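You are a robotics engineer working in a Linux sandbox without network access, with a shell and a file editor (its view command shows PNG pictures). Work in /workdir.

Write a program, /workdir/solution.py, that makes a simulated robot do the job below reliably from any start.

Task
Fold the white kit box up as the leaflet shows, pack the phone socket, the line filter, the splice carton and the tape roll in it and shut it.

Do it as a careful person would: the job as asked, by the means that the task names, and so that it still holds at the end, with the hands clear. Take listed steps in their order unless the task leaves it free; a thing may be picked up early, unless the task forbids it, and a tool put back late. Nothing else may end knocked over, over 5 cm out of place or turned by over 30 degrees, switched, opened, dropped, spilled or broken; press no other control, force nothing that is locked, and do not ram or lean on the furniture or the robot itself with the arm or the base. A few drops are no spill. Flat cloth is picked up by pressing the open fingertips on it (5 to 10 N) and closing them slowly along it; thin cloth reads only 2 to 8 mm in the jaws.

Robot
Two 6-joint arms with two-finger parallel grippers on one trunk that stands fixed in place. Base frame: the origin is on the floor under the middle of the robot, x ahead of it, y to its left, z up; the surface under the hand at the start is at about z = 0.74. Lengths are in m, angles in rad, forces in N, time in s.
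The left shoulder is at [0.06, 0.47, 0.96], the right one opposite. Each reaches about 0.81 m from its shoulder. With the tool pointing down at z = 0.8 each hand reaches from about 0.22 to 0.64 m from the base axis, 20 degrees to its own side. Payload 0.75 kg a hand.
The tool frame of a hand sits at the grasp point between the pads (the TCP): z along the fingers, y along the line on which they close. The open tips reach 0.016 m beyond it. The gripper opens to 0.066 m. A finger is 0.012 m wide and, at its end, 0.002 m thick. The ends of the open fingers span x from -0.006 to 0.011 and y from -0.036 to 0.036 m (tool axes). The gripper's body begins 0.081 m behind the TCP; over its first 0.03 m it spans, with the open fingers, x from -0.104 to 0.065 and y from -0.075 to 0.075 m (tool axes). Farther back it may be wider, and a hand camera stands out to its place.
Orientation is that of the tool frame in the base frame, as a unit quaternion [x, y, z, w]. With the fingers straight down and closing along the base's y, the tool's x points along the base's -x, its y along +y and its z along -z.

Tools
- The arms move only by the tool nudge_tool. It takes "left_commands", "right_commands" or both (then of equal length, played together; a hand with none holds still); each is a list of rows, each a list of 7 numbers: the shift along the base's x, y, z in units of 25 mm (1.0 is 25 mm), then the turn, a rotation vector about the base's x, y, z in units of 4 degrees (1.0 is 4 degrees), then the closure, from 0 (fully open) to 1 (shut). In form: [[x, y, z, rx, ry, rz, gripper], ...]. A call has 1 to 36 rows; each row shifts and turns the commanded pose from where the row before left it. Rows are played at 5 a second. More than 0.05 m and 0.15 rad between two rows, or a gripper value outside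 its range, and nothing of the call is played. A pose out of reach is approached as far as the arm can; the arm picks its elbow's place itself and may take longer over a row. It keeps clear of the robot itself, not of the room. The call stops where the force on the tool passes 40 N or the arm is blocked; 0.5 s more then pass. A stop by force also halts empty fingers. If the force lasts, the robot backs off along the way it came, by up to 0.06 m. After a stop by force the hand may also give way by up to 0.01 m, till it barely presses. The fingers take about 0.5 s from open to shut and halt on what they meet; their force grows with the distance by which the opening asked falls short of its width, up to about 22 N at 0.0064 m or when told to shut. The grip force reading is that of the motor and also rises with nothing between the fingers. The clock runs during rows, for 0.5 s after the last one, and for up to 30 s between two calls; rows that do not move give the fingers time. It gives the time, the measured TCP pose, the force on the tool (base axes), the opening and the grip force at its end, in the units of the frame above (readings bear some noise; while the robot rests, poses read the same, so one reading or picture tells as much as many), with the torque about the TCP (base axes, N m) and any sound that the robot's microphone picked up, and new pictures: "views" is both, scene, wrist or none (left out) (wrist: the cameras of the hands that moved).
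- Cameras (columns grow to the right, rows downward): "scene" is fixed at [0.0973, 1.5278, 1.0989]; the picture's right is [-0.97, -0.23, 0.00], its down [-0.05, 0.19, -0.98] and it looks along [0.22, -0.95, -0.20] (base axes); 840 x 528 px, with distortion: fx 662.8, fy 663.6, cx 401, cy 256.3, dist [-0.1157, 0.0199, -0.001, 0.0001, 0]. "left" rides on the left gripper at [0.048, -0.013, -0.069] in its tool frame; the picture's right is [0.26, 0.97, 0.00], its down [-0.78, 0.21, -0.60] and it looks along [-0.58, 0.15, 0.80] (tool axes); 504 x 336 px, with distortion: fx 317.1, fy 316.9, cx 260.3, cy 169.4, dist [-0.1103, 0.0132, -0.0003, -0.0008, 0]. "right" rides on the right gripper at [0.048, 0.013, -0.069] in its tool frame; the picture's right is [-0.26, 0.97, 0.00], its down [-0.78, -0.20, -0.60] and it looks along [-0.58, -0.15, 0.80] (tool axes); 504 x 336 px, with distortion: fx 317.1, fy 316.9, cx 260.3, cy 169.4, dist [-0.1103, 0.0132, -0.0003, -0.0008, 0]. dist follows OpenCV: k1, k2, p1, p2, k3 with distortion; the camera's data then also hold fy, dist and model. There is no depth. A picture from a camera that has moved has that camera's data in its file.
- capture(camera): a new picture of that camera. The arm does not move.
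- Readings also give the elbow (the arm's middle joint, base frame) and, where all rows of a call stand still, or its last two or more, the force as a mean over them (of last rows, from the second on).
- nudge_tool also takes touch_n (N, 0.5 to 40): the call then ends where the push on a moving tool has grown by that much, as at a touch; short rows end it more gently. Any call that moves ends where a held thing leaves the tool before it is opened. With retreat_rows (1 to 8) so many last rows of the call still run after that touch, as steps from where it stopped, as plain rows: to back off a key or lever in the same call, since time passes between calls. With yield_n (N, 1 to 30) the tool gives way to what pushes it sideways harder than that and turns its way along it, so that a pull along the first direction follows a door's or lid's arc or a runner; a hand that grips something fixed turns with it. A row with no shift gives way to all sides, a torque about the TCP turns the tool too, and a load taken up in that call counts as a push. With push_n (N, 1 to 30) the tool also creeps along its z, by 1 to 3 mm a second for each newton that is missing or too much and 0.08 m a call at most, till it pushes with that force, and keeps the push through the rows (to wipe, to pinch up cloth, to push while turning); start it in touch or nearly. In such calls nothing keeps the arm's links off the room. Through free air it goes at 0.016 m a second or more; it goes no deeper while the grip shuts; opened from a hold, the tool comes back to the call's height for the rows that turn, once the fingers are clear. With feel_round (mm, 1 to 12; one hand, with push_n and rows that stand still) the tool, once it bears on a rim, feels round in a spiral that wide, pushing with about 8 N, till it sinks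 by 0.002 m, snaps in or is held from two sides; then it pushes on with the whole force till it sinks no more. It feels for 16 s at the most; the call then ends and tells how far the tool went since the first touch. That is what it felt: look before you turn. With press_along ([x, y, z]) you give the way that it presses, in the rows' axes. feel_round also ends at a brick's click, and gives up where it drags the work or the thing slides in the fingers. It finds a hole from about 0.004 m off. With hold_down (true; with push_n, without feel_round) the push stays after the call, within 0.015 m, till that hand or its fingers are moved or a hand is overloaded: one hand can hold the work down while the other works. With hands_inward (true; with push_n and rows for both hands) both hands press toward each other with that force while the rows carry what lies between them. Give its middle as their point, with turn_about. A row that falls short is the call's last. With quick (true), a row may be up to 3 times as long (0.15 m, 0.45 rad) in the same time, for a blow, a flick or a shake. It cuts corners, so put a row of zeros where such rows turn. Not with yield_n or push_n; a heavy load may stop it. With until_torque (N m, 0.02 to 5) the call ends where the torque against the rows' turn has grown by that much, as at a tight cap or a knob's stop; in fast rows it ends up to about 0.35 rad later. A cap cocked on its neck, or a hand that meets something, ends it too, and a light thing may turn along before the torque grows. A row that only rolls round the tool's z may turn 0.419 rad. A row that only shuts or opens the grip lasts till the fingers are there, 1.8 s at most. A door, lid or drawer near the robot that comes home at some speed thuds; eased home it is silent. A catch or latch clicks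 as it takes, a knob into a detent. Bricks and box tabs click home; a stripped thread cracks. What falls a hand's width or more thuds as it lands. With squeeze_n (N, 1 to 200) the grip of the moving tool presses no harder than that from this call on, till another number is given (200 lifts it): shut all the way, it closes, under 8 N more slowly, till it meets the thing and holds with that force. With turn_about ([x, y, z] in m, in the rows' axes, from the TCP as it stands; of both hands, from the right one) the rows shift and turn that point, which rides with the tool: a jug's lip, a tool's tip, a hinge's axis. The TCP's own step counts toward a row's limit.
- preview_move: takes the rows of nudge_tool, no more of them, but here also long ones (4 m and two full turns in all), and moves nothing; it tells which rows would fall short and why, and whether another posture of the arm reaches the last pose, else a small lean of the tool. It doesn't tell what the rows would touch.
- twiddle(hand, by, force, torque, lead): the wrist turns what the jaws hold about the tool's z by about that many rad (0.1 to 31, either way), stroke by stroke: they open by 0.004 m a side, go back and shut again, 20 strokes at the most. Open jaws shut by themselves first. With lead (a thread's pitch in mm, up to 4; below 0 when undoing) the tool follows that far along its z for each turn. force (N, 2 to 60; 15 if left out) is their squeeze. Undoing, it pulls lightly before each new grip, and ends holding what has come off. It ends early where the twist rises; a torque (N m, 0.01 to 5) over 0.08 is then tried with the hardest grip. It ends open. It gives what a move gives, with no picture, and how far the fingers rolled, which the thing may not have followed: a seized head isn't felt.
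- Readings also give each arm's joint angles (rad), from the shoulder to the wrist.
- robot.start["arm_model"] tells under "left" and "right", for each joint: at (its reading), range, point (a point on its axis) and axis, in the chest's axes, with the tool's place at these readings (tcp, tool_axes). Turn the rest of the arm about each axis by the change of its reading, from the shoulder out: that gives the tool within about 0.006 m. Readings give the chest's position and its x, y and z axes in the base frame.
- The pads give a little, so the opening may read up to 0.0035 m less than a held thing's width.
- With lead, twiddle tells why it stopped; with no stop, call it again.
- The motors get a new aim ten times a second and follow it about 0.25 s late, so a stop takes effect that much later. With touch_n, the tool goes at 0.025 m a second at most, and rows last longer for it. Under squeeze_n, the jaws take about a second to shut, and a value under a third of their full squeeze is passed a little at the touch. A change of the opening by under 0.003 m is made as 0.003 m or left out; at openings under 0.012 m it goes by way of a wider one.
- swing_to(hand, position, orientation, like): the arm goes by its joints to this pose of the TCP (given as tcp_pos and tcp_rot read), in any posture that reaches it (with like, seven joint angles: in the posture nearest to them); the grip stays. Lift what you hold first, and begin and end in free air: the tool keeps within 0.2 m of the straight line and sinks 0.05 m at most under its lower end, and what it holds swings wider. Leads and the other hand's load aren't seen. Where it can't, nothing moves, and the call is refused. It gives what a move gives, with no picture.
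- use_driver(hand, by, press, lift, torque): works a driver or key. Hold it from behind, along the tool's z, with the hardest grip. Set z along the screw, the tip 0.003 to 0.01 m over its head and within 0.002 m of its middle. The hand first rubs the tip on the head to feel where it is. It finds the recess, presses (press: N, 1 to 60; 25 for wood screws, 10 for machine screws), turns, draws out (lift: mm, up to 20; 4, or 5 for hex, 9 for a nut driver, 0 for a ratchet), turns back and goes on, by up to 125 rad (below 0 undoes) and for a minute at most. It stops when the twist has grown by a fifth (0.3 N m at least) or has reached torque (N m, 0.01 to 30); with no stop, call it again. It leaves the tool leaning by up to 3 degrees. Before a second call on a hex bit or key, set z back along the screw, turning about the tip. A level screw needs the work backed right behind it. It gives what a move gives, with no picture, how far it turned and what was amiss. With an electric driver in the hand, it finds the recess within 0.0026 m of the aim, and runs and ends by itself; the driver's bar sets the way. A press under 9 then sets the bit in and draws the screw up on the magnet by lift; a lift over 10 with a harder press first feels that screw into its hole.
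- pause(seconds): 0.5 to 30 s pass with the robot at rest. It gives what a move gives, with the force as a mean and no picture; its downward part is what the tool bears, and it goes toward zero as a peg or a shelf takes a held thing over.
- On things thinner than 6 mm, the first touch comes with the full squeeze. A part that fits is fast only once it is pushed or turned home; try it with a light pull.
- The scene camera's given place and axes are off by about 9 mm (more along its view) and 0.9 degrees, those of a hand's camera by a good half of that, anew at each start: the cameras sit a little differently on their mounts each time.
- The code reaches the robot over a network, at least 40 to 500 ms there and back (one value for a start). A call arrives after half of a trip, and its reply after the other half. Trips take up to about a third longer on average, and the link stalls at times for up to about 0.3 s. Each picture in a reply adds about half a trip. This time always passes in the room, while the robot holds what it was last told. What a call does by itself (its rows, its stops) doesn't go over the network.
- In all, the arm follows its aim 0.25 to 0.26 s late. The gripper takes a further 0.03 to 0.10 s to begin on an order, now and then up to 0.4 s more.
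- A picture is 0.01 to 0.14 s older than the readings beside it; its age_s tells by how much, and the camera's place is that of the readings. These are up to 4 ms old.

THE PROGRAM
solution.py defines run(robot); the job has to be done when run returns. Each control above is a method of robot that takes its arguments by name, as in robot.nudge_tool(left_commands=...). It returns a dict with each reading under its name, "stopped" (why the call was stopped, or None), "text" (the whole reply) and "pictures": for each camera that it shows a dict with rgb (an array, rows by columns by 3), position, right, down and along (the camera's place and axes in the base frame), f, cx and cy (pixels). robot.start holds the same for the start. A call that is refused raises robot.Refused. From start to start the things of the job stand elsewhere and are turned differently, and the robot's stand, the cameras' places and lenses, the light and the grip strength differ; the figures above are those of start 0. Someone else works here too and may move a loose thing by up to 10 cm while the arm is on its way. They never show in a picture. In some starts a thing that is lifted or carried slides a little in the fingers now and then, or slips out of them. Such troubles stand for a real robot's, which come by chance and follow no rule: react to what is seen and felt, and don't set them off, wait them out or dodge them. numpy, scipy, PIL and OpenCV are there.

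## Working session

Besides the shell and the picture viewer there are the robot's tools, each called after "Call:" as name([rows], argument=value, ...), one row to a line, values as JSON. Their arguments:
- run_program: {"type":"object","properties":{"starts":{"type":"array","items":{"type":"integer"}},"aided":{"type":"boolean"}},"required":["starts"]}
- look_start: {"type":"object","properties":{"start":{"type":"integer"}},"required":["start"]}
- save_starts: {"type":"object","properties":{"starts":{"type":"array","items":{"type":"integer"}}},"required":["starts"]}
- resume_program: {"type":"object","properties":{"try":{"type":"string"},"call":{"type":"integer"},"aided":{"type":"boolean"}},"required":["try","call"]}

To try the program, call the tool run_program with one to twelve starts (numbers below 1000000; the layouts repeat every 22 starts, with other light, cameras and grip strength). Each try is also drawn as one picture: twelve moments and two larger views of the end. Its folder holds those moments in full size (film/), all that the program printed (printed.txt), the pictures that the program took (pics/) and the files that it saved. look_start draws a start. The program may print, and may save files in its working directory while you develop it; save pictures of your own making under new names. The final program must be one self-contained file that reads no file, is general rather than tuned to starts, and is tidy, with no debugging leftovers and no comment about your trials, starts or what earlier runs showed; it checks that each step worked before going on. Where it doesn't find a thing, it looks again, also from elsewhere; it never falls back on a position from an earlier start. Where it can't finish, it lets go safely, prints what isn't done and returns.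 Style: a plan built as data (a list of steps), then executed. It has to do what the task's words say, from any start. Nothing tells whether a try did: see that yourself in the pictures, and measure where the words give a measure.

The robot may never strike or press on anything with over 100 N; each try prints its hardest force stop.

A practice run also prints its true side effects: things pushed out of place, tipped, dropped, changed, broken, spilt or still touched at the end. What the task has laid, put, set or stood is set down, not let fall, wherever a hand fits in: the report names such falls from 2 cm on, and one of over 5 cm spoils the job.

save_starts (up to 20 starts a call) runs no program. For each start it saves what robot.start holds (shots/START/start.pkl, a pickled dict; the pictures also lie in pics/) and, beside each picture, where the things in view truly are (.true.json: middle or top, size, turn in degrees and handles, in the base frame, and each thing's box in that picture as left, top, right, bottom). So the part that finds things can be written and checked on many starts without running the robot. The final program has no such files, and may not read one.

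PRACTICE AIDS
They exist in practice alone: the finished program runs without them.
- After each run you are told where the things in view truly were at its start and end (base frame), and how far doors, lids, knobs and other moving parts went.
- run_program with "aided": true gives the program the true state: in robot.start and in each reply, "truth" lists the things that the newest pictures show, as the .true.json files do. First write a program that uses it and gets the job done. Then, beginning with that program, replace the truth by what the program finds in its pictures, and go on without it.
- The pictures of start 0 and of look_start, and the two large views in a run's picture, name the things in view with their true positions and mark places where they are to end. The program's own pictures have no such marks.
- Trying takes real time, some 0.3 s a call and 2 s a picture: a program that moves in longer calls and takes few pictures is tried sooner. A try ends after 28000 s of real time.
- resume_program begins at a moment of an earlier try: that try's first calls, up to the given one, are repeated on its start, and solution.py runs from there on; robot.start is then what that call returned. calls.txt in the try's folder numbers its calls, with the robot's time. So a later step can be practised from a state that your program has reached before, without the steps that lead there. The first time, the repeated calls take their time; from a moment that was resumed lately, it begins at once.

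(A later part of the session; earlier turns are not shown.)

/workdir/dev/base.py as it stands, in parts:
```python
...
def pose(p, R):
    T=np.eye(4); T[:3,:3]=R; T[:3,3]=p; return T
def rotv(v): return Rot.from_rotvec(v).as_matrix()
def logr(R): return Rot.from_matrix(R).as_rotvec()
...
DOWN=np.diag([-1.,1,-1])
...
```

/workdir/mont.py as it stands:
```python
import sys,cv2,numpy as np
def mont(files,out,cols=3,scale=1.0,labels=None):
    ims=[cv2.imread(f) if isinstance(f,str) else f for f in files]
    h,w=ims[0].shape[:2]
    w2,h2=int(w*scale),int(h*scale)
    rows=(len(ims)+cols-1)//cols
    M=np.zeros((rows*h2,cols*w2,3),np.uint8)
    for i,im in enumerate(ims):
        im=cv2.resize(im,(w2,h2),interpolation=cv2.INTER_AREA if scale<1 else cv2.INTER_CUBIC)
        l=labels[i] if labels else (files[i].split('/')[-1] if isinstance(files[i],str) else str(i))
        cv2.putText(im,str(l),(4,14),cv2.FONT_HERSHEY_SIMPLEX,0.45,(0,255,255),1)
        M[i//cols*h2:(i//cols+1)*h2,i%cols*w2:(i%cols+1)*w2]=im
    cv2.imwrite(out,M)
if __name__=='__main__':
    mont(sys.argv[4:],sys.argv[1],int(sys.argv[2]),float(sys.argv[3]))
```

Call:
run_program(starts=[14], aided=true)

```text
start 14: the program ran to its end; ended at 98 s after 95 calls; force stops 0; side effects: none; picture: runs/004_start14/film.png
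truly, at the start (base frame, m): white kit box middle [0.421, 0.092, 0.741], turned 6.0 degrees; phone socket middle [0.322, -0.235, 0.752], turned -99.0 degrees; white kit box inside top [0.421, 0.093, 0.742], turned 6.0 degrees; line filter middle [0.441, -0.206, 0.751], turned -88.0 degrees; splice carton middle [0.549, -0.219, 0.752], turned -80.0 degrees; tape roll middle [0.652, -0.23, 0.749], turned -173.0 degrees; white kit box inner wall middle [0.44, -0.084, 0.741], turned to -0.0 degrees (shut 90.0, open 0.0); white kit box left side middle [0.304, 0.079, 0.741], turned to 0.0 degrees (shut 90.0, open 0.0); white kit box wall top middle [0.437, -0.057, 0.741], turned to -0.0 degrees (shut 90.0, open 0.0); white kit box left front ear middle [0.318, -0.041, 0.741], turned to -0.0 degrees (shut 90.0, open 0.0); white kit box front wall middle [0.434, -0.028, 0.741], turned to -0.0 degrees (shut 90.0, open 0.0); white kit box left back ear middle [0.292, 0.199, 0.741], turned to 0.0 degrees (shut 90.0, open 0.0); white kit box back wall middle [0.408, 0.212, 0.741], turned to -0.0 degrees (shut 90.0, open 0.0); white kit box right front ear middle [0.55, -0.017, 0.741], turned to -0.0 degrees (shut 90.0, open 0.0); white kit box left lid wing middle [0.287, 0.32, 0.741], turned to 0.0 degrees (shut 90.0, open 0.0); white kit box right side middle [0.537, 0.104, 0.741], turned to 0.0 degrees (shut 90.0, open 0.0)
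truly, at the end (base frame, m): white kit box middle [0.421, 0.092, 0.741], turned 6.0 degrees; phone socket middle [0.322, -0.235, 0.752], turned -99.0 degrees; white kit box inside top [0.421, 0.093, 0.742], turned 6.0 degrees; line filter middle [0.441, -0.206, 0.751], turned -88.0 degrees; splice carton middle [0.549, -0.219, 0.752], turned -80.0 degrees; tape roll middle [0.652, -0.23, 0.749], turned -173.0 degrees; white kit box left side middle [0.304, 0.079, 0.741], turned to 0.0 degrees (shut 90.0, open 0.0); white kit box back wall middle [0.408, 0.212, 0.741], turned to -0.0 degrees (shut 90.0, open 0.0); white kit box right side middle [0.537, 0.104, 0.741], turned to 0.0 degrees (shut 90.0, open 0.0); white kit box front wall middle [0.434, -0.028, 0.741], turned to -0.0 degrees (shut 90.0, open 0.0); white kit box wall top middle [0.437, -0.057, 0.741], turned to -0.0 degrees (shut 90.0, open 0.0); white kit box left back ear middle [0.292, 0.199, 0.741], turned to 0.0 degrees (shut 90.0, open 0.0); white kit box right back ear middle [0.524, 0.223, 0.741], turned to 0.0 degrees (shut 90.0, open 0.0); white kit box left front ear middle [0.318, -0.041, 0.741], turned to -0.0 degrees (shut 90.0, open 0.0); white kit box right front ear middle [0.55, -0.017, 0.741], turned to -0.0 degrees (shut 90.0, open 0.0); white kit box inner wall middle [0.44, -0.084, 0.741], turned to -0.0 degrees (shut 90.0, open 0.0)
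truly, parts that move: white kit box inner wall turns from 90 (shut) to 0 (open) degrees: -0 at the start, -0 to -0 on the way, -0 at the end; white kit box left side turns from 90 (shut) to 0 (open) degrees: 0 at the start, 0 to 0 on the way, 0 at the end; white kit box wall top turns from 90 (shut) to 0 (open) degrees: -0 at the start, -0 to -0 on the way, -0 at the end; white kit box left front ear turns from 90 (shut) to 0 (open) degrees: -0 at the start, -0 to -0 on the way, -0 at the end; white kit box front wall turns from 90 (shut) to 0 (open) degrees: -0 at the start, -0 to -0 on the way, -0 at the end; white kit box left back ear turns from 90 (shut) to 0 (open) degrees: 0 at the start, 0 to 0 on the way, 0 at the end; white kit box back wall turns from 90 (shut) to 0 (open) degrees: -0 at the start, -0 to -0 on the way, -0 at the end; white kit box right front ear turns from 90 (shut) to 0 (open) degrees: -0 at the start, -0 to -0 on the way, -0 at the end
d pose now lies on the row's line, as far along as the tool got
touch left t 90.8 pos [385.6 124.6 809.8] m-c [0. 0. 0.] rot [0. 0. 0.] F [2.0, -1.6, 0.2] op 0.0
time_s: 90.8
left_tcp_pos: [0.3856, 0.1246, 0.8098]
left_tcp_rot: [-0.376, 0.926, 0.01, 0.0]
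left_force: [2.0, -1.6, 0.2]
left_ft_torque: [-0.11, -0.02, 0.0]
left_opening: 0.0
left_gripper_force: 24.7
left_joint angles: [0.817, 0.625, 0.0, 1.504, -0.007, 1.031, 1.592]
left_elbow: [0.2131, 0.3071, 1.1681]
right_tcp_pos: [0.3978, -0.2513, 0.9873]
right_tcp_rot: [-0.002, 1.0, -0.005, -0.006]
right_force: [-0.2, -0.5, 0.0]
right_ft_torque: [-0.02, 0.0, 0.01]
right_opening: 0.066
right_gripper_force: 0.0
right_joint angles: [0.576, 0.176, 0.0, 1.588, -0.002, 1.395, 0.571]
right_elbow: [0.1529, -0.4091, 1.245]
left joints allow a turn about the tool's z of: [4.538, -1.396]
chest position: [0.0001, -0.0001, 0.9598]
chest axes: [[1.0, 0.0, 0.0], [0.0, 1.0, 0.0], [0.0, 0.0, 1.0]]
stopped in row 4 (left hand): the force on the tool changed by as much as was asked; the commanded pose now lies on the row's line, as far along as the tool got
zero left t 91.6 pos [385.5 124.7 809.8] m-c [-0.1  0.1  0. ] rot [0. 0. 0.] F [2.2, -1.7, -0.6] op 0.0
zero left t 92.4 pos [385.5 124.7 809.8] m-c [-0.1  0.1  0. ] rot [0. 0. 0.] F [3.2, -2.6, -1.1] op 0.0
zero left t 93.2 pos [385.4 124.8 809.7] m-c [-0.2  0.2 -0.1] rot [0. 0. 0.] F [2.0, -1.6, -0.4] op 0.0
push left t 95.7 pos [387.  123.1 785.8] m-c [  1.4  -1.5 -24. ] rot [-0.4 -0.4 -0. ] F [1.5, -1.5, 3.0] op 0.0
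time_s: 95.7
left_tcp_pos: [0.387, 0.1231, 0.7858]
left_tcp_rot: [-0.376, 0.927, 0.005, 0.002]
left_force: [1.5, -1.5, 3.0]
left_mean force: [1.21, -1.01, 2.53]
left_ft_torque: [0.02, 0.08, -0.04]
left_opening: 0.0
left_gripper_force: 25.0
left_joint angles: [0.817, 0.668, 0.0, 1.517, -0.007, 0.963, 1.592]
left_elbow: [0.219, 0.2999, 1.1582]
right_tcp_pos: [0.3978, -0.2513, 0.9873]
right_tcp_rot: [-0.002, 1.0, -0.005, -0.006]
right_force: [0.9, -0.2, -0.8]
right_mean force: [-0.01, -0.06, 0.14]
right_ft_torque: [0.01, -0.01, -0.01]
right_opening: 0.066
right_gripper_force: 0.0
right_joint angles: [0.576, 0.176, 0.0, 1.588, -0.002, 1.395, 0.571]
right_elbow: [0.1529, -0.4091, 1.245]
left joints allow a turn about the tool's z of: [4.538, -1.396]
chest position: [0.0001, -0.0001, 0.9598]
chest axes: [[1.0, 0.0, 0.0], [0.0, 1.0, 0.0], [0.0, 0.0, 1.0]]
above left t 97.7 pos [415.  100.7 769.6] m-c [ -5.    0.7 -30.4] rot [0.  0.9 0.2] F [-8.2, 8.2, 2.2] op 0.0
```

```bash
cd /workdir; d=$(ls -d runs/* | tail -1); ls $d; grep -v -E "^(right_|chest|left_elbow|left_joint|left_ft|left_gripper)" $d/printed.txt | cut -c1-200
```

```text
calls.txt
film
film.png
log.pkl
pics
printed.txt
solution.py
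/workdir/runs/004_start14
swing left t 1.2 pos [420.5 102.5 895.6] m-c [ 0.5  2.5 -4.4] rot [0.6 0.5 0.6] F [0.5, -1.0, 3.5] op 0.066
zero left t 1.9 pos [420.3 102.4 894.8] m-c [ 0.3  2.4 -5.2] rot [0.5 0.5 0.6] F [1.0, -2.5, 3.3] op 0.066
zero left t 2.7 pos [420.2 102.5 894.5] m-c [ 0.2  2.5 -5.5] rot [0.6 0.5 0.6] F [1.1, -2.5, 2.7] op 0.066
zero left t 3.5 pos [420.1 102.5 894.3] m-c [ 0.1  2.5 -5.7] rot [0.6 0.5 0.6] F [1.7, -1.5, 2.7] op 0.066
ax0 1 left t 4.2 pos [419.9 102.7 892.8] m-c [-1.1  2.7 -7.2] rot [0.7 0.6 0.5] F [-1.4, 1.4, 1.3] op 0.066
ax0 1 left t 5.0 pos [419.7 102.7 890.7] m-c [-2.3  2.7 -9.3] rot [0.9 0.8 0.5] F [-6.6, 7.0, 0.6] op 0.066
ax0 1 left t 5.8 pos [419.5 102.9 890.2] m-c [-3.5  2.9 -9.8] rot [1.  1.  0.3] F [-9.7, 9.2, -1.1] op 0.066
ax0 1 left t 6.5 pos [419.6 102.8 890.6] m-c [-4.4  2.8 -9.4] rot [1.1 1.  0.3] F [-9.9, 8.3, -1.5] op 0.066
ax0 2 left t 7.3 pos [420.3 102.1 890. ] m-c [ -5.7   2.1 -10. ] rot [1.1 1.  0.1] F [-10.4, 8.5, -0.1] op 0.066
ax0 2 left t 8.1 pos [422.2 101.8 890.5] m-c [-5.8  1.8 -9.5] rot [1.1 1.  0.1] F [-8.8, 9.1, -0.1] op 0.066
ax0 2 left t 8.8 pos [424.  101.9 889.2] m-c [ -6.    1.9 -10.8] rot [1.1 1.  0.2] F [-9.1, 8.9, -1.0] op 0.066
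ax0 5 left t 9.6 pos [429.3 102.3 890. ] m-c [ -5.7   2.3 -10. ] rot [1.  0.9 0.2] F [-9.5, 9.0, -0.5] op 0.066
ax0 -1 left t 10.4 pos [429.5 102.2 889.5] m-c [ -4.5   2.2 -10.5] rot [1.  0.9 0.1] F [-5.9, 5.6, 0.6] op 0.066
ax0 -1 left t 11.2 pos [429.8 102.  889.1] m-c [ -3.2   2.  -10.9] rot [1.  0.9 0.1] F [-3.6, 3.9, 1.6] op 0.066
ax0 -1 left t 11.9 pos [429.9 101.9 889.1] m-c [ -2.1   1.9 -10.9] rot [0.9 0.9 0.1] F [0.9, -1.7, 1.3] op 0.066
ax0 -1 left t 12.7 pos [430.  101.8 888.8] m-c [ -1.    1.8 -11.2] rot [0.9 0.8 0.1] F [4.7, -3.8, 1.5] op 0.066
ax0 -2 left t 13.5 pos [428.5 102.6 887.1] m-c [ -0.5   2.6 -12.9] rot [1.1 1.  0.1] F [6.1, -5.4, 1.2] op 0.066
ax0 -2 left t 14.2 pos [426.8 103.1 884.8] m-c [ -0.2   3.1 -15.2] rot [1.3 1.3 0.2] F [9.1, -8.1, -0.4] op 0.066
ax0 -2 left t 15.0 pos [423.9 103.  882.2] m-c [ -1.1   3.  -17.8] rot [1.5 1.4 0.1] F [10.6, -9.0, -0.6] op 0.066
ax0 -5 left t 15.8 pos [419.8 102.3 882.4] m-c [ -0.2   2.3 -17.6] rot [1.6 1.5 0.1] F [10.9, -10.9, -0.9] op 0.066
ax1 1 left t 16.5 pos [419.  103.1 882.1] m-c [ -1.    2.1 -17.9] rot [1.6 1.5 0.1] F [10.2, -9.6, -1.7] op 0.066
ax1 1 left t 17.3 pos [418.2 103.9 881.9] m-c [ -1.8   1.9 -18.1] rot [1.6 1.5 0.1] F [10.7, -9.5, -1.0] op 0.066
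ax1 1 left t 18.1 pos [418.  104.2 880.8] m-c [ -2.    1.2 -19.2] rot [1.6 1.5 0.1] F [10.0, -10.3, -1.5] op 0.066
ax1 1 left t 18.8 pos [417.3 105.  880.9] m-c [ -2.7   1.  -19.1] rot [1.6 1.5 0.1] F [10.6, -11.3, -1.3] op 0.066
ax1 2 left t 19.6 pos [415.9 106.3 881.3] m-c [ -4.1   0.3 -18.7] rot [1.6 1.5 0.1] F [9.8, -9.7, -1.1] op 0.066
ax1 2 left t 20.4 pos [416.9 108.6 881.6] m-c [ -3.1   0.6 -18.4] rot [1.6 1.5 0.2] F [10.3, -11.2, -0.5] op 0.066
ax1 2 left t 21.1 pos [416.6 110.  882.2] m-c [ -3.4  -0.  -17.8] rot [1.6 1.5 0.1] F [9.2, -10.1, -0.9] op 0.066
ax1 5 left t 21.9 pos [416.7 114.7 882.4] m-c [ -3.3  -0.3 -17.6] rot [1.6 1.5 0.2] F [10.2, -9.5, -1.0] op 0.066
ax1 -1 left t 22.7 pos [416.5 114.9 882.2] m-c [ -3.5   0.9 -17.8] rot [1.6 1.5 0.2] F [9.8, -9.9, -2.1] op 0.066
ax1 -1 left t 23.4 pos [416.6 114.9 882.2] m-c [ -3.4   1.9 -17.8] rot [1.6 1.5 0.2] F [5.6, -5.6, -1.9] op 0.066
ax1 -1 left t 24.2 pos [416.8 114.7 882.3] m-c [ -3.2   2.7 -17.7] rot [1.5 1.4 0.2] F [8.1, -7.5, -1.1] op 0.066
ax1 -1 left t 24.9 pos [416.4 115.1 882.4] m-c [ -3.6   4.1 -17.6] rot [1.6 1.6 0.2] F [0.9, -1.0, -2.7] op 0.066
ax1 -2 left t 25.7 pos [416.5 114.8 883.7] m-c [ -3.5   5.8 -16.3] rot [1.7 1.6 0.2] F [-3.2, 4.0, -3.9] op 0.066
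ax1 -2 left t 26.5 pos [417.6 113.3 886.2] m-c [ -2.4   6.3 -13.8] rot [1.5 1.4 0.1] F [-3.9, 5.0, -1.7] op 0.066
ax1 -2 left t 27.3 pos [417.9 110.4 889. ] m-c [ -2.1   5.4 -11. ] rot [1.3 1.1 0.1] F [-7.6, 7.9, -0.9] op 0.066
ax1 -5 left t 28.0 pos [418.3 105.9 890.8] m-c [-1.7  5.9 -9.2] rot [1.  0.9 0.1] F [-9.1, 9.3, -0.1] op 0.066
ax2 1 left t 28.8 pos [418.5 105.9 891.4] m-c [-1.5  5.9 -9.6] rot [1.  0.9 0.1] F [-8.8, 8.8, -0.8] op 0.066
ax2 1 left t 29.6 pos [418.3 105.6 892.1] m-c [-1.7  5.6 -9.9] rot [1.1 1.  0.1] F [-7.8, 9.1, -1.6] op 0.066
ax2 1 left t 30.3 pos [418.7 104.7 893.8] m-c [-1.3  4.7 -9.2] rot [1.1 1.  0.1] F [-9.3, 10.2, -0.2] op 0.066
ax2 1 left t 31.1 pos [418.5 104.8 894.3] m-c [-1.5  4.8 -9.7] rot [1.1 1.  0.1] F [-8.2, 8.8, -1.0] op 0.066
ax2 2 left t 31.9 pos [418.2 104.8 894.1] m-c [ -1.8   4.8 -11.9] rot [1.1 1.1 0.1] F [-2.4, 4.3, -0.8] op 0.066
ax2 2 left t 32.6 pos [417.7 105.3 894.2] m-c [ -2.3   5.3 -13.8] rot [1.3 1.1 0.1] F [-4.5, 5.9, -2.6] op 0.066
ax2 2 left t 33.4 pos [417.4 105.6 894.7] m-c [ -2.6   5.6 -15.3] rot [1.5 1.3 0.1] F [-5.1, 6.0, -2.0] op 0.066
ax2 5 left t 34.2 pos [418.1 104.9 900.1] m-c [ -1.9   4.9 -14.9] rot [1.5 1.4 0.1] F [-5.1, 5.2, -2.4] op 0.066
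ax2 -1 left t 34.9 pos [418.3 104.6 900.7] m-c [ -1.7   4.6 -13.3] rot [1.5 1.3 0.1] F [-1.5, 2.0, -0.3] op 0.066
ax2 -1 left t 35.7 pos [418.6 104.3 900.8] m-c [ -1.4   4.3 -12.2] rot [1.4 1.1 0.1] F [-2.0, 1.7, -0.4] op 0.066
ax2 -1 left t 36.5 pos [419.  103.6 900.8] m-c [ -1.    3.6 -11.2] rot [1.1 1.1 0.1] F [1.4, -1.3, 0.6] op 0.066
ax2 -1 left t 37.2 pos [419.8 102.8 900.7] m-c [ -0.2   2.8 -10.3] rot [1.  0.8 0.1] F [4.2, -3.5, 1.1] op 0.066
ax2 -2 left t 38.0 pos [420.4 102.3 900.1] m-c [ 0.4  2.3 -8.9] rot [0.8 0.7 0.1] F [4.3, -4.3, 2.8] op 0.066
ax2 -2 left t 38.8 pos [420.1 102.6 898.5] m-c [ 0.1  2.6 -8.5] rot [0.8 0.7 0.1] F [3.7, -4.1, 2.0] op 0.066
ax2 -2 left t 39.5 pos [419.7 103.  896.8] m-c [-0.3  3.  -8.2] rot [0.8 0.7 0.1] F [3.9, -4.0, 1.9] op 0.066
ax2 -5 left t 40.3 pos [419.9 102.5 894.9] m-c [-0.1  2.5 -5.1] rot [0.6 0.5 0.1] F [1.4, -1.7, 2.7] op 0.066
pause left t 42.9 pos [419.7 102.6 894. ] m-c [-0.3  2.6 -6. ] rot [0.7 0.5 0.1] F [0.7, -1.8, 1.9] op 0.066
time_s: 42.9
left_tcp_pos: [0.4197, 0.1026, 0.894]
left_tcp_rot: [-0.001, 1.0, 0.006, -0.004]
left_force: [0.7, -1.8, 1.9]
left_mean force: [1.91, -1.29, 2.91]
left_opening: 0.066
g0 left t 43.6 pos [419.6 102.6 893.9] m-c [-0.4  2.6 -6.1] rot [0.7 0.6 0.1] F [0.7, -0.6, 3.4] op 0.066
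g0.25 left t 44.6 pos [419.9 102.5 893.4] m-c [-0.1  2.5 -6.6] rot [0.6 0.3 0.1] F [3.0, -3.5, 2.4] op 0.05
g0.5 left t 45.6 pos [419.1 102.8 893.2] m-c [-0.9  2.8 -6.8] rot [0.7 0.7 0.1] F [0.3, 0.9, 2.5] op 0.033
g0.75 left t 46.6 pos [419.4 102.4 893. ] m-c [-0.6  2.4 -7. ] rot [0.6 0.6 0.1] F [1.8, -1.5, 2.0] op 0.0159
g1 left t 47.6 pos [419.5 102.2 892.7] m-c [-0.5  2.2 -7.3] rot [0.5 0.5 0.1] F [3.5, -3.6, 0.8] op 0.0
g0 left t 48.8 pos [417.7 103.2 892.1] m-c [-2.3  3.2 -7.9] rot [0.9 1.1 0.1] F [-4.1, 3.1, 0.3] op 0.0656
look left t 50.2 pos [420.1 100.4 975. ] m-c [  0.1   0.4 -25. ] rot [2.1 2.1 0. ] F [-0.5, -0.5, -4.0] op 0.0656
look left t 51.8 pos [418.3   7.6 891.3] m-c [-1.7  7.6 -8.7] rot [ 1.4  1.1 -0.1] F [-4.4, 5.2, 0.9] op 0.0656
look left t 53.1 pos [414.  -40.3 835.9] m-c [ -6.    9.7 -14.1] rot [ 1.8  0.9 -0.2] F [3.0, -5.1, 0.5] op 0.0656
look left t 55.3 pos [444.7 -58.7 818.2] m-c [-35.3  21.3  18.2] rot [ 0.9 15.4 41.9] F [-0.1, -1.0, 3.4] op 0.0656
look left t 57.7 pos [367.1 117.5 961.5] m-c [-32.9  17.5  11.5] rot [ 1.3  0.8 43.9] F [7.7, -10.0, 0.6] op 0.0656
look left t 59.5 pos [364.9 269.3 969.9] m-c [-35.1  19.3  19.9] rot [ 1.1  0.9 44.5] F [7.7, -4.1, 1.2] op 0.0656
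look left t 62.9 pos [364.5 322.8 972.1] m-c [-35.5  22.8  22.1] rot [16.2  0.2 40.9] F [-7.0, 2.8, -1.5] op 0.0656
look left t 64.5 pos [369.3 419.5 878.1] m-c [-30.7  19.5  28.1] rot [15.5  0.  41.8] F [0.5, -0.2, 3.1] op 0.0656
look left t 65.9 pos [362.8 325.5 873.7] m-c [-37.2  25.5  23.7] rot [16.   0.4 41.2] F [-7.6, 4.4, 0.3] op 0.0656
look left t 67.4 pos [363.9 223.5 870.9] m-c [-36.1  23.5  20.9] rot [16.2  0.3 41.3] F [-8.9, 5.2, 1.0] op 0.0656
look left t 70.8 pos [365.6 224.1 961.8] m-c [-34.4  24.1  11.8] rot [ 2.   1.2 44.2] F [-0.4, 0.5, -4.9] op 0.0656
look left t 74.2 pos [318.1 223.2 877. ] m-c [-31.9  23.2  27. ] rot [ 0.1 -0.1 44.9] F [0.5, -0.7, 2.7] op 0.0656
look left t 76.0 pos [314.1  79.2 871.6] m-c [-35.9  29.2  21.6] rot [ 1.1  0.1 44.2] F [-4.8, 9.0, 0.9] op 0.0656
above left t 77.5 pos [387.1 124.3 805.9] m-c [-32.9  24.3  25.9] rot [ 0.8 -0.  44.2] F [-0.2, -0.6, 3.8] op 0.0
down left t 78.3 pos [387.6 124.  802.7] m-c [-32.4  24.   25.7] rot [ 0.5 -0.1 44.2] F [1.7, -0.4, 2.5] op 0.0
down left t 79.0 pos [387.5 123.9 799.5] m-c [-32.5  23.9  25.5] rot [ 0.5 -0.1 44.2] F [0.8, -0.6, 2.9] op 0.0
down left t 79.8 pos [387.  124.4 796.6] m-c [-33.   24.4  25.6] rot [ 0.5 -0.1 44.2] F [1.5, -0.4, 2.7] op 0.0
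down left t 80.6 pos [386.9 124.8 793.8] m-c [-33.1  24.8  25.8] rot [ 0.5 -0.1 44.2] F [0.5, -1.1, 3.8] op 0.0
down left t 81.3 pos [386.8 124.6 790.6] m-c [-33.2  24.6  25.6] rot [ 0.6 -0.1 44.2] F [0.1, -0.2, 2.6] op 0.0
down left t 82.1 pos [387.  124.5 787.7] m-c [-33.   24.5  25.7] rot [ 0.5 -0.1 44.2] F [0.1, 0.3, 2.9] op 0.0
down left t 82.9 pos [386.8 124.5 784.4] m-c [-33.2  24.5  25.4] rot [ 0.6 -0.1 44.2] F [-0.2, 1.6, 2.9] op 0.0
down left t 83.6 pos [386.7 124.5 780.3] m-c [-33.3  24.5  24.3] rot [ 0.7 -0.  44.2] F [-0.4, 1.7, 3.1] op 0.0
down left t 84.4 pos [386.9 124.  778.4] m-c [-33.1  24.   25.4] rot [ 0.5 -0.1 44.2] F [1.1, -1.5, 3.1] op 0.0
down left t 85.2 pos [387.  124.1 774.5] m-c [-33.   24.1  24.5] rot [ 0.7 -0.  44.2] F [0.0, 0.7, 2.3] op 0.0
down left t 86.0 pos [387.2 123.9 771.6] m-c [-32.8  23.9  24.6] rot [ 0.6 -0.1 44.2] F [1.3, -0.3, 3.9] op 0.0
down left t 86.7 pos [386.8 124.3 768.6] m-c [-33.2  24.3  24.6] rot [ 0.5 -0.1 44.2] F [2.2, -0.2, 4.1] op 0.0
down left t 87.5 pos [386.3 125.  764.8] m-c [-33.7  25.   23.8] rot [ 0.7 -0.  44.2] F [0.0, 0.8, 2.3] op 0.0
down left t 88.3 pos [386.3 125.1 761.8] m-c [-33.7  25.1  23.8] rot [ 0.7 -0.  44.2] F [-0.5, 0.7, 2.7] op 0.0
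time_s: 88.3
left_tcp_pos: [0.3863, 0.1251, 0.7618]
left_tcp_rot: [-0.376, 0.927, 0.006, 0.0]
left_force: [-0.5, 0.7, 2.7]
left_opening: 0.0
left joints allow a turn about the tool's z of: [4.538, -1.396]
above left t 89.5 pos [382.3 128.1 809.5] m-c [-37.7  28.1   9.5] rot [ 2.6  0.6 44.2] F [0.7, 0.2, -5.1] op 0.0
STOPPED stopped in row 4 (left hand): the force on the tool changed by as much as was asked; the commanded pose now lies on the row's line, as far along as the tool got
touch left t 90.8 pos [385.6 124.6 809.8] m-c [0. 0. 0.] rot [0. 0. 0.] F [2.0, -1.6, 0.2] op 0.0
time_s: 90.8
left_tcp_pos: [0.3856, 0.1246, 0.8098]
left_tcp_rot: [-0.376, 0.926, 0.01, 0.0]
left_force: [2.0, -1.6, 0.2]
left_opening: 0.0
left joints allow a turn about the tool's z of: [4.538, -1.396]
stopped in row 4 (left hand): the force on the tool changed by as much as was asked; the commanded pose now lies on the row's line, as far along as the tool got
zero left t 91.6 pos [385.5 124.7 809.8] m-c [-0.1  0.1  0. ] rot [0. 0. 0.] F [2.2, -1.7, -0.6] op 0.0
zero left t 92.4 pos [385.5 124.7 809.8] m-c [-0.1  0.1  0. ] rot [0. 0. 0.] F [3.2, -2.6, -1.1] op 0.0
zero left t 93.2 pos [385.4 124.8 809.7] m-c [-0.2  0.2 -0.1] rot [0. 0. 0.] F [2.0, -1.6, -0.4] op 0.0
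push left t 95.7 pos [387.  123.1 785.8] m-c [  1.4  -1.5 -24. ] rot [-0.4 -0.4 -0. ] F [1.5, -1.5, 3.0] op 0.0
time_s: 95.7
left_tcp_pos: [0.387, 0.1231, 0.7858]
left_tcp_rot: [-0.376, 0.927, 0.005, 0.002]
left_force: [1.5, -1.5, 3.0]
left_mean force: [1.21, -1.01, 2.53]
left_opening: 0.0
left joints allow a turn about the tool's z of: [4.538, -1.396]
above left t 97.7 pos [415.  100.7 769.6] m-c [ -5.    0.7 -30.4] rot [0.  0.9 0.2] F [-8.2, 8.2, 2.2] op 0.0
```

```bash
cd /workdir; cat > an1.py <<'E'
import pickle,numpy as np
from scipy.optimize import least_squares
exec(open('dev/base.py').read())
np.set_printoptions(precision=4,suppress=True,linewidth=200)
log=pickle.load(open('runs/004_start14/log.pkl','rb'))+pickle.load(open('shots/0/start.pkl','rb')).__class__ and pickle.load(open('runs/004_start14/log.pkl','rb')) if False else pickle.load(open('runs/004_start14/log.pkl','rb'))
for n,k,r in log[1:6]+log[54:62]: print(n,len(k.get('left_commands',[])),round(r['wall'],2),r['time_s'],list(r['pictures']) if r.get('pictures') else None)
print(log[58][2].keys()); print(log[58][2]['truth'][:2] if isinstance(log[58][2]['truth'],list) else log[58][2]['truth'].keys())
print([l for l in log[64][2]['text'].split('\n') if not l.startswith(('left_','right_'))])
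D=[]
for n,k,r in log:
    if 'left_tcp_pos' in r: D.append(('left',r))
for i in range(22):
    r=pickle.load(open(f'shots/{i}/start.pkl','rb')); D+=[('left',r),('right',r)]
def fk(h,q,P):
    s=1 if h=='left' else -1
    R=rotv([0,0,-s*q[0]]); p=np.array([0.06+P[5],s*(0.47+P[6]),0.96+P[7]])
    R=R@rotv([0,q[1],0]); p=p+R@[P[0],0,P[1]]
    R=R@rotv([0,q[3]+P[4],0]); p=p+R@[0,0,P[2]]
    R=R@rotv([0,0,-s*q[4]])@rotv([0,q[5],0])@rotv([0,0,-s*q[6]]); p=p+R@[0,0,P[3]]
    return p,R
def res(P):
    o=[]
    for h,r in D:
        p,R=fk(h,r[h+'_joint angles'],P)
        o+=list((p-r[h+'_tcp_pos'])*1000)+list(logr(R@Rot.from_quat(r[h+'_tcp_rot']).as_matrix().T)*300)
    return np.array(o)
s=least_squares(res,[0.06,0.3,0.3,0.2,0,0,0,0]); print(s.x, s.fun.reshape(-1,6).std(0),np.abs(s.fun.reshape(-1,6)).max(0))
E
python3 an1.py
```

```text
swing_to 0 0.89 1.2 None
nudge_tool 1 0.52 1.9 None
nudge_tool 1 0.49 2.7 None
nudge_tool 1 0.59 3.5 None
nudge_tool 1 0.67 4.2 None
nudge_tool 1 1.92 43.6 ['left']
nudge_tool 1 1.08 44.6 ['left']
nudge_tool 1 1.22 45.6 ['left']
nudge_tool 1 1.08 46.6 ['left']
nudge_tool 1 1.06 47.6 ['left']
nudge_tool 1 1.36 48.8 ['left']
nudge_tool 4 1.76 50.2 ['left']
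nudge_tool 5 1.71 51.8 ['left']
dict_keys(['stopped', 'text', 'time_s', 'left_tcp_pos', 'left_tcp_rot', 'left_force', 'left_mean force', 'left_ft_torque', 'left_opening', 'left_gripper_force', 'left_joint angles', 'left_elbow', 'right_tcp_pos', 'right_tcp_rot', 'right_force', 'right_mean force', 'right_ft_torque', 'right_opening', 'right_gripper_force', 'right_joint angles', 'right_elbow', "left joints allow a turn about the tool's z of", 'chest position', 'chest axes', 'truth', 'pictures', 'wall'])
[{'name': 'white kit box', 'centre': [0.421, 0.092, 0.741], 'size': [0.182, 0.189, 0.002], 'yaw': 6.0, 'tilt': 0, 'foot_top_z': [0.74, 0.742]}, {'name': 'phone socket', 'centre': [0.322, -0.235, 0.752], 'size': [0.055, 0.055, 0.024], 'yaw': -99.0, 'tilt': 0, 'foot_top_z': [0.74, 0.764]}]
['time_s: 57.7', "left joints allow a turn about the tool's z of: [2.967, -2.967]", 'chest position: [0.0001, -0.0001, 0.9598]', 'chest axes: [[1.0, 0.0, 0.0], [0.0, 1.0, 0.0], [0.0, 0.0, 1.0]]']
[ 0.0594  0.2999  0.3002  0.2001 -0.0002  0.      0.0001  0.0004] [0.2799 0.2858 0.3516 0.3166 0.3353 0.3522] [0.9201 0.6867 0.9726 0.9959 1.0404 0.8994]
```

```bash
cd /workdir; cat >> dev/base.py <<'E'

SIDE={'left':1,'right':-1}
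UP=np.array([0.05955,0,0.3]); FORE=0.3; HAND=0.2
LIM=np.array([[-3.05,3.05],[-1.815,1.2217],[0.035,3.106],[-3.05,3.05],[-1.83,2.199],[-3.05,3.05]])
def ry(a): c,s=np.cos(a),np.sin(a); return np.array([[c,0,s],[0,1,0],[-s,0,c]])
def rz(a): c,s=np.cos(a),np.sin(a); return np.array([[c,-s,0],[s,c,0],[0,0,1]])
def frames(h,q):
    s=SIDE[h]; p0=np.array([0.06,0.47*s,0.96])
    R0=rz(-s*q[0]); R1=R0@ry(q[1]); p2=p0+R1@UP; R2=R1@ry(q[2]); p4=p2+R2[:,2]*FORE
    R3=R2@rz(-s*q[3]); R4=R3@ry(q[4]); R5=R4@rz(-s*q[5])
    pts=np.array([p0,p0,p2,p4,p4,p4]); ax=np.array([[0,0,-s],R0[:,1],R1[:,1],-s*R2[:,2],R3[:,1],-s*R4[:,2]])
    return pose(p4+R5[:,2]*HAND,R5),pts,ax
def fk(h,q): return frames(h,q)[0]
def ik(h,T,near=None):
    s=SIDE[h]; w=T[:3,3]-T[:3,2]*HAND-np.array([0.06,0.47*s,0.96])
    q0=-s*np.arctan2(w[1],w[0]); r=np.hypot(w[0],w[1]); d=np.linalg.norm(w); L=np.linalg.norm(UP); b=np.arctan2(UP[0],UP[2])
    c=(d*d-L*L-FORE*FORE)/(2*L*FORE)
    if abs(c)>1: return None
    e=np.arccos(c); q1=np.arctan2(r,w[2])-np.arctan2(FORE*np.sin(e),L+FORE*np.cos(e))-b; q2=e+b
    M=(rz(-s*q0)@ry(q1+q2)).T@T[:3,:3]
    q4=np.arccos(np.clip(M[2,2],-1,1)); a=np.arctan2(M[1,2],M[0,2]); g=np.arctan2(M[2,1],-M[2,0])
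    c=[np.array([q0,q1,q2,-s*a,q4,-s*g]),np.array([q0,q1,q2,-s*(a+np.pi),-q4,-s*(g+np.pi)])]
    if near is None:
        return c[0]
    for q in c:
        for j in(3,5): q[j]+=2*np.pi*np.round((near[j]-q[j])/(2*np.pi))
    return min(c,key=lambda q:np.abs(q-near).sum())
def joints(r,h): return np.delete(np.array(r[h+'_joint angles'],float),2)
E
cat > an2.py <<'E'
exec(open('dev/base.py').read())
np.set_printoptions(precision=1,suppress=True,linewidth=200)
log=pickle.load(open('runs/004_start14/log.pkl','rb'))
C=pose([0.42,0.1,0.9],DOWN); h='left'
qp=None
for i,(n,k,r) in enumerate(log[1:63]):
    if n=='nudge_tool':
        for row in k['left_commands']:
            C=pose(C[:3,3]+np.array(row[:3])*0.025,rotv(np.radians(np.array(row[3:6])*4))@C[:3,:3])
    q=joints(r,h); M=pose(r['left_tcp_pos'],Rot.from_quat(r['left_tcp_rot']).as_matrix())
    qc=ik(h,C,q)
    if qp is None: qp=qc;qq=q
    print(i,n[:5],'dcmd',(qc-qp)*1000,'dq',(q-qq)*1000,'err',(q-qc)*1000,r['left_force']); qp=qc; qq=q
E
python3 an2.py; python3 -c "
from mont import *
import glob
f=sorted(glob.glob('runs/004_start14/pics/*left.png'))
mont(f[1:],'v/a.png',4,0.9)
"
```

```text
0 swing dcmd [0. 0. 0. 0. 0. 0.] dq [0. 0. 0. 0. 0. 0.] err [-3.1  8.7 -0.8  0.   5.4  5.9] [0.5, -1.0, 3.5]
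1 nudge dcmd [0. 0. 0. 0. 0. 0.] dq [ 0.  0.  3.  0. -3.  0.] err [-3.1  8.7  2.2  0.   2.4  5.9] [1.0, -2.5, 3.3]
2 nudge dcmd [0. 0. 0. 0. 0. 0.] dq [ 0.  2.  0.  0. -2.  0.] err [-3.1 10.7  2.2  0.   0.4  5.9] [1.1, -2.5, 2.7]
3 nudge dcmd [0. 0. 0. 0. 0. 0.] dq [0. 0. 0. 0. 0. 0.] err [-3.1 10.7  2.2  0.   0.4  5.9] [1.7, -1.5, 2.7]
4 nudge dcmd [-1.4  2.7 -4.7  0.   2.1 -1.4] dq [0. 2. 0. 0. 0. 0.] err [-1.7 10.1  7.   0.  -1.6  7.3] [-1.4, 1.4, 1.3]
5 nudge dcmd [-1.4  2.7 -4.8  0.   2.1 -1.4] dq [ 0.  5.  0.  0.  0. -2.] err [-0.3 12.4 11.8  0.  -3.7  6.7] [-6.6, 7.0, 0.6]
6 nudge dcmd [-1.4  2.7 -4.8  0.   2.1 -1.4] dq [ 0.  2. -3.  0.  5. -2.] err [ 1.1 11.7 13.6  0.  -0.8  6.1] [-9.7, 9.2, -1.1]
7 nudge dcmd [-1.4  2.7 -4.8  0.   2.1 -1.4] dq [ 0.  0. -2.  0.  2. -2.] err [ 2.4  8.9 16.4  0.  -0.9  5.4] [-9.9, 8.3, -1.5]
8 nudge dcmd [-2.7  5.5 -9.8  0.   4.3 -2.7] dq [ 0.  5. -5.  0.  2. -1.] err [ 5.2  8.4 21.1  0.  -3.2  7.2] [-10.4, 8.5, -0.1]
9 nudge dcmd [-2.7  5.6 -9.9  0.   4.3 -2.7] dq [ -2.   5. -11.   0.   5.  -2.] err [ 5.9  7.9 20.   0.  -2.5  7.9] [-8.8, 9.1, -0.1]
10 nudge dcmd [ -2.7   5.6 -10.    0.    4.4  -2.7] dq [-3.  5. -7.  0.  2. -4.] err [ 5.6  7.3 23.   0.  -4.9  6.6] [-9.1, 8.9, -1.0]
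11 nudge dcmd [ -6.7  14.3 -25.6   0.   11.3  -6.7] dq [ -7.  13. -24.   0.  10.  -7.] err [ 5.3  5.9 24.6  0.  -6.1  6.3] [-9.5, 9.0, -0.5]
12 nudge dcmd [ 1.3 -2.9  5.2  0.  -2.3  1.3] dq [ 0.  1.  0.  0. -1.  0.] err [ 4.   9.8 19.4  0.  -4.9  5. ] [-5.9, 5.6, 0.6]
13 nudge dcmd [ 1.3 -2.9  5.2  0.  -2.3  1.3] dq [0. 0. 0. 0. 0. 0.] err [ 2.6 12.7 14.3  0.  -2.6  3.6] [-3.6, 3.9, 1.6]
14 nudge dcmd [ 1.3 -2.9  5.1  0.  -2.3  1.3] dq [ 0.  0.  0.  0. -2.  0.] err [ 1.3 15.6  9.2  0.  -2.3  2.3] [0.9, -1.7, 1.3]
15 nudge dcmd [ 1.3 -2.8  5.1  0.  -2.2  1.3] dq [ 0.  0.  0.  0. -2.  0.] err [-0.  18.4  4.1  0.  -2.1  1. ] [4.7, -3.8, 1.5]
16 nudge dcmd [ 2.7 -5.6 10.1  0.  -4.4  2.7] dq [ 0.  0.  9.  0. -2.  0.] err [-2.8 24.1  3.   0.   0.3 -1.8] [6.1, -5.4, 1.2]
17 nudge dcmd [ 2.7 -5.6  9.9  0.  -4.4  2.7] dq [ 1.  0.  7.  0. -3.  2.] err [-4.5 29.7  0.1  0.   1.7 -2.5] [9.1, -8.1, -0.4]
18 nudge dcmd [ 2.7 -5.5  9.8  0.  -4.3  2.7] dq [ 6. -1. 10.  0. -4.  4.] err [-1.2 34.2  0.3  0.   2.  -1.2] [10.6, -9.0, -0.6]
19 nudge dcmd [  6.9 -13.6  24.    0.  -10.5   6.9] dq [ 5. -7. 14.  0. -5.  5.] err [-3.1 40.7 -9.8  0.   7.4 -3.1] [10.9, -10.9, -0.9]
20 nudge dcmd [-1.4 -2.7  4.8  0.  -2.1 -1.4] dq [ 0. -4.  9.  0. -2.  0.] err [-1.7 39.5 -5.6  0.   7.5 -1.7] [10.2, -9.6, -1.7]
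21 nudge dcmd [-1.4 -2.7  4.8  0.  -2.1 -1.4] dq [ 0. -3.  5.  0. -3.  0.] err [-0.4 39.2 -5.4  0.   6.6 -0.4] [10.7, -9.5, -1.0]
22 nudge dcmd [-1.4 -2.7  4.8  0.  -2.1 -1.4] dq [ 0. -2.  7.  0. -7.  0.] err [ 1.  39.9 -3.2  0.   1.7  1. ] [10.0, -10.3, -1.5]
23 nudge dcmd [-1.4 -2.7  4.8  0.  -2.1 -1.4] dq [ 0. -5.  9.  0. -4.  0.] err [ 2.3 37.6  1.   0.  -0.3  2.3] [10.6, -11.3, -1.3]
24 nudge dcmd [-2.7 -5.4  9.4  0.  -4.1 -2.7] dq [ 0. -5.  9.  0. -3.  0.] err [ 5.1 38.   0.6  0.   0.8  5.1] [9.8, -9.7, -1.1]
25 nudge dcmd [-2.8 -5.3  9.3  0.  -4.  -2.8] dq [-4. -6.  5.  0. -2. -2.] err [ 3.8 37.3 -3.8  0.   2.8  5.8] [10.3, -11.2, -0.5]
26 nudge dcmd [-2.8 -5.3  9.2  0.  -4.  -2.8] dq [-1. -5.  8.  0. -2. -2.] err [ 5.6 37.6 -5.   0.   4.8  6.6] [9.2, -10.1, -0.9]
27 nudge dcmd [ -7.  -13.   22.6   0.   -9.7  -7. ] dq [ -7. -10.  20.   0.  -7.  -5.] err [ 5.6 40.6 -7.6  0.   7.5  8.6] [10.2, -9.5, -1.0]
28 nudge dcmd [ 1.4  2.6 -4.5  0.   1.9  1.4] dq [ 0. -2.  1.  0. -1. -2.] err [ 4.2 36.  -2.2  0.   4.6  5.2] [9.8, -9.9, -2.1]
29 nudge dcmd [ 1.4  2.6 -4.5  0.   1.9  1.4] dq [0. 0. 0. 0. 0. 0.] err [ 2.8 33.4  2.3  0.   2.7  3.8] [5.6, -5.6, -1.9]
30 nudge dcmd [ 1.4  2.6 -4.5  0.   1.9  1.4] dq [ 0.  0.  0.  0. -2.  0.] err [ 1.4 30.8  6.9  0.  -1.3  2.4] [8.1, -7.5, -1.1]
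31 nudge dcmd [ 1.4  2.6 -4.6  0.   1.9  1.4] dq [0. 0. 0. 0. 3. 0.] err [-0.  28.2 11.4  0.  -0.2  1. ] [0.9, -1.0, -2.7]
32 nudge dcmd [ 2.8  5.2 -9.2  0.   3.9  2.8] dq [ 0.  0. -1.  0.  4.  0.] err [-2.8 23.  19.6  0.  -0.2 -1.8] [-3.2, 4.0, -3.9]
33 nudge dcmd [ 2.8  5.3 -9.3  0.   4.   2.8] dq [  1.   0. -11.   0.   3.   2.] err [-4.5 17.7 17.9  0.  -1.2 -2.5] [-3.9, 5.0, -1.7]
34 nudge dcmd [ 2.7  5.3 -9.4  0.   4.   2.7] dq [  4.   0. -10.   0.   4.   2.] err [-3.3 12.3 17.3  0.  -1.2 -3.3] [-7.6, 7.9, -0.9]
35 nudge dcmd [  6.8  13.6 -24.    0.   10.4   6.8] dq [  5.   9. -19.   0.   9.   5.] err [-5.1  7.7 22.2  0.  -2.6 -5.1] [-9.1, 9.3, -0.1]
36 nudge dcmd [ 0.  -0.9 -1.8  0.   2.7  0. ] dq [ 0.  0. -4.  0.  1.  2.] err [-5.1  8.6 20.1  0.  -4.3 -3.1] [-8.8, 8.8, -0.8]
37 nudge dcmd [ 0.  -0.9 -1.9  0.   2.7  0. ] dq [ 0.  0. -3.  0.  6.  0.] err [-5.1  9.5 18.9  0.  -1.1 -3.1] [-7.8, 9.1, -1.6]
38 nudge dcmd [ 0.  -0.9 -1.9  0.   2.8  0. ] dq [ 0.  1. -7.  0.  5.  0.] err [-5.1 11.4 13.8  0.   1.2 -3.1] [-9.3, 10.2, -0.2]
39 nudge dcmd [ 0.  -0.9 -1.9  0.   2.8  0. ] dq [ 2.  0. -2.  0.  3.  0.] err [-3.1 12.3 13.7  0.   1.4 -3.1] [-8.2, 8.8, -1.0]
40 nudge dcmd [ 0.  -1.7 -3.8  0.   5.5 -0. ] dq [ 0.  0. -2.  0.  2.  0.] err [-3.1 14.  15.6  0.  -2.1 -3.1] [-2.4, 4.3, -0.8]
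41 nudge dcmd [ 0.  -1.7 -3.9  0.   5.6  0. ] dq [0. 0. 0. 0. 4. 0.] err [-3.1 15.6 19.5  0.  -3.7 -3.1] [-4.5, 5.9, -2.6]
42 nudge dcmd [ 0.  -1.6 -4.   0.   5.6  0. ] dq [ 0.  0. -2.  0.  5.  0.] err [-3.1 17.2 21.4  0.  -4.2 -3.1] [-5.1, 6.0, -2.0]
43 nudge dcmd [  0.   -3.9 -10.2   0.   14.1   0. ] dq [  0.   0. -17.   0.  19.   0.] err [-3.1 21.1 14.6  0.   0.7 -3.1] [-5.1, 5.2, -2.4]
44 nudge dcmd [ 0.   0.8  2.1  0.  -2.8  0. ] dq [ 0.  0. -2.  0.  2.  0.] err [-3.1 20.3 10.5  0.   5.5 -3.1] [-1.5, 2.0, -0.3]
45 nudge dcmd [ 0.   0.8  2.1  0.  -2.8 -0. ] dq [ 0.  0. -2.  0. -4.  0.] err [-3.1 19.6  6.5  0.   4.3 -3.1] [-2.0, 1.7, -0.4]
46 nudge dcmd [ 0.   0.8  2.   0.  -2.8  0. ] dq [ 0.  0.  0.  0. -3.  0.] err [-3.1 18.8  4.4  0.   4.2 -3.1] [1.4, -1.3, 0.6]
47 nudge dcmd [ 0.   0.8  2.   0.  -2.8  0. ] dq [ 0.  0.  2.  0. -7.  0.] err [-3.1 18.   4.4  0.  -0.  -3.1] [4.2, -3.5, 1.1]
48 nudge dcmd [ 0.   1.6  4.   0.  -5.6  0. ] dq [ 0.  0.  2.  0. -5.  0.] err [-3.1 16.4  2.4  0.   0.6 -3.1] [4.3, -4.3, 2.8]
49 nudge dcmd [ 0.   1.6  3.9  0.  -5.6  0. ] dq [ 0.  0.  5.  0. -6.  2.] err [-3.1 14.8  3.5  0.   0.1 -1.1] [3.7, -4.1, 2.0]
50 nudge dcmd [ 0.   1.7  3.9  0.  -5.5  0. ] dq [ 0.  0.  5.  0. -5.  0.] err [-3.1 13.1  4.6  0.   0.7 -1.1] [3.9, -4.0, 1.9]
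51 nudge dcmd [  0.    4.4   9.4   0.  -13.8   0. ] dq [  0.   0.   7.   0. -12.   0.] err [-3.1  8.7  2.2  0.   2.4 -1.1] [1.4, -1.7, 2.7]
52 pause dcmd [0. 0. 0. 0. 0. 0.] dq [0. 0. 2. 0. 0. 0.] err [-3.1  8.7  4.2  0.   2.4 -1.1] [0.7, -1.8, 1.9]
53 nudge dcmd [ 0.  0.  0. -0.  0.  0.] dq [ 0.  0.  0. -2.  0.  0.] err [-3.1  8.7  4.2 -2.   2.4 -1.1] [0.7, -0.6, 3.4]
54 nudge dcmd [0. 0. 0. 0. 0. 0.] dq [ 0.  0.  2.  0. -5.  0.] err [-3.1  8.7  6.2 -2.  -2.6 -1.1] [3.0, -3.5, 2.4]
55 nudge dcmd [0. 0. 0. 0. 0. 0.] dq [2. 0. 0. 2. 3. 0.] err [-1.1  8.7  6.2  0.   0.4 -1.1] [0.3, 0.9, 2.5]
56 nudge dcmd [0. 0. 0. 0. 0. 0.] dq [ 0.  2.  0.  0. -2.  0.] err [-1.1 10.7  6.2  0.  -1.6 -1.1] [1.8, -1.5, 2.0]
57 nudge dcmd [0. 0. 0. 0. 0. 0.] dq [ 0.  0.  2.  0. -3.  0.] err [-1.1 10.7  8.2  0.  -4.6 -1.1] [3.5, -3.6, 0.8]
58 nudge dcmd [0. 0. 0. 0. 0. 0.] dq [ 0.  0.  0.  3. 10.  0.] err [-1.1 10.7  8.2  3.   5.4 -1.1] [-4.1, 3.1, 0.3]
59 nudge dcmd [   0.   -32.2 -279.5    0.   311.7    0. ] dq [   0.    0. -278.    0.  304.    0.] err [-1.1 43.   9.7  3.  -2.3 -1.1] [-0.5, -0.5, -4.0]Traceback (most recent call last):
  File "/workdir/an2.py", line 13, in <module>
    print(i,n[:5],'dcmd',(qc-qp)*1000,'dq',(q-qq)*1000,'err',(q-qc)*1000,r['left_force']); qp=qc; qq=q
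                          ~~^~~
TypeError: unsupported operand type(s) for -: 'NoneType' and 'float'
```

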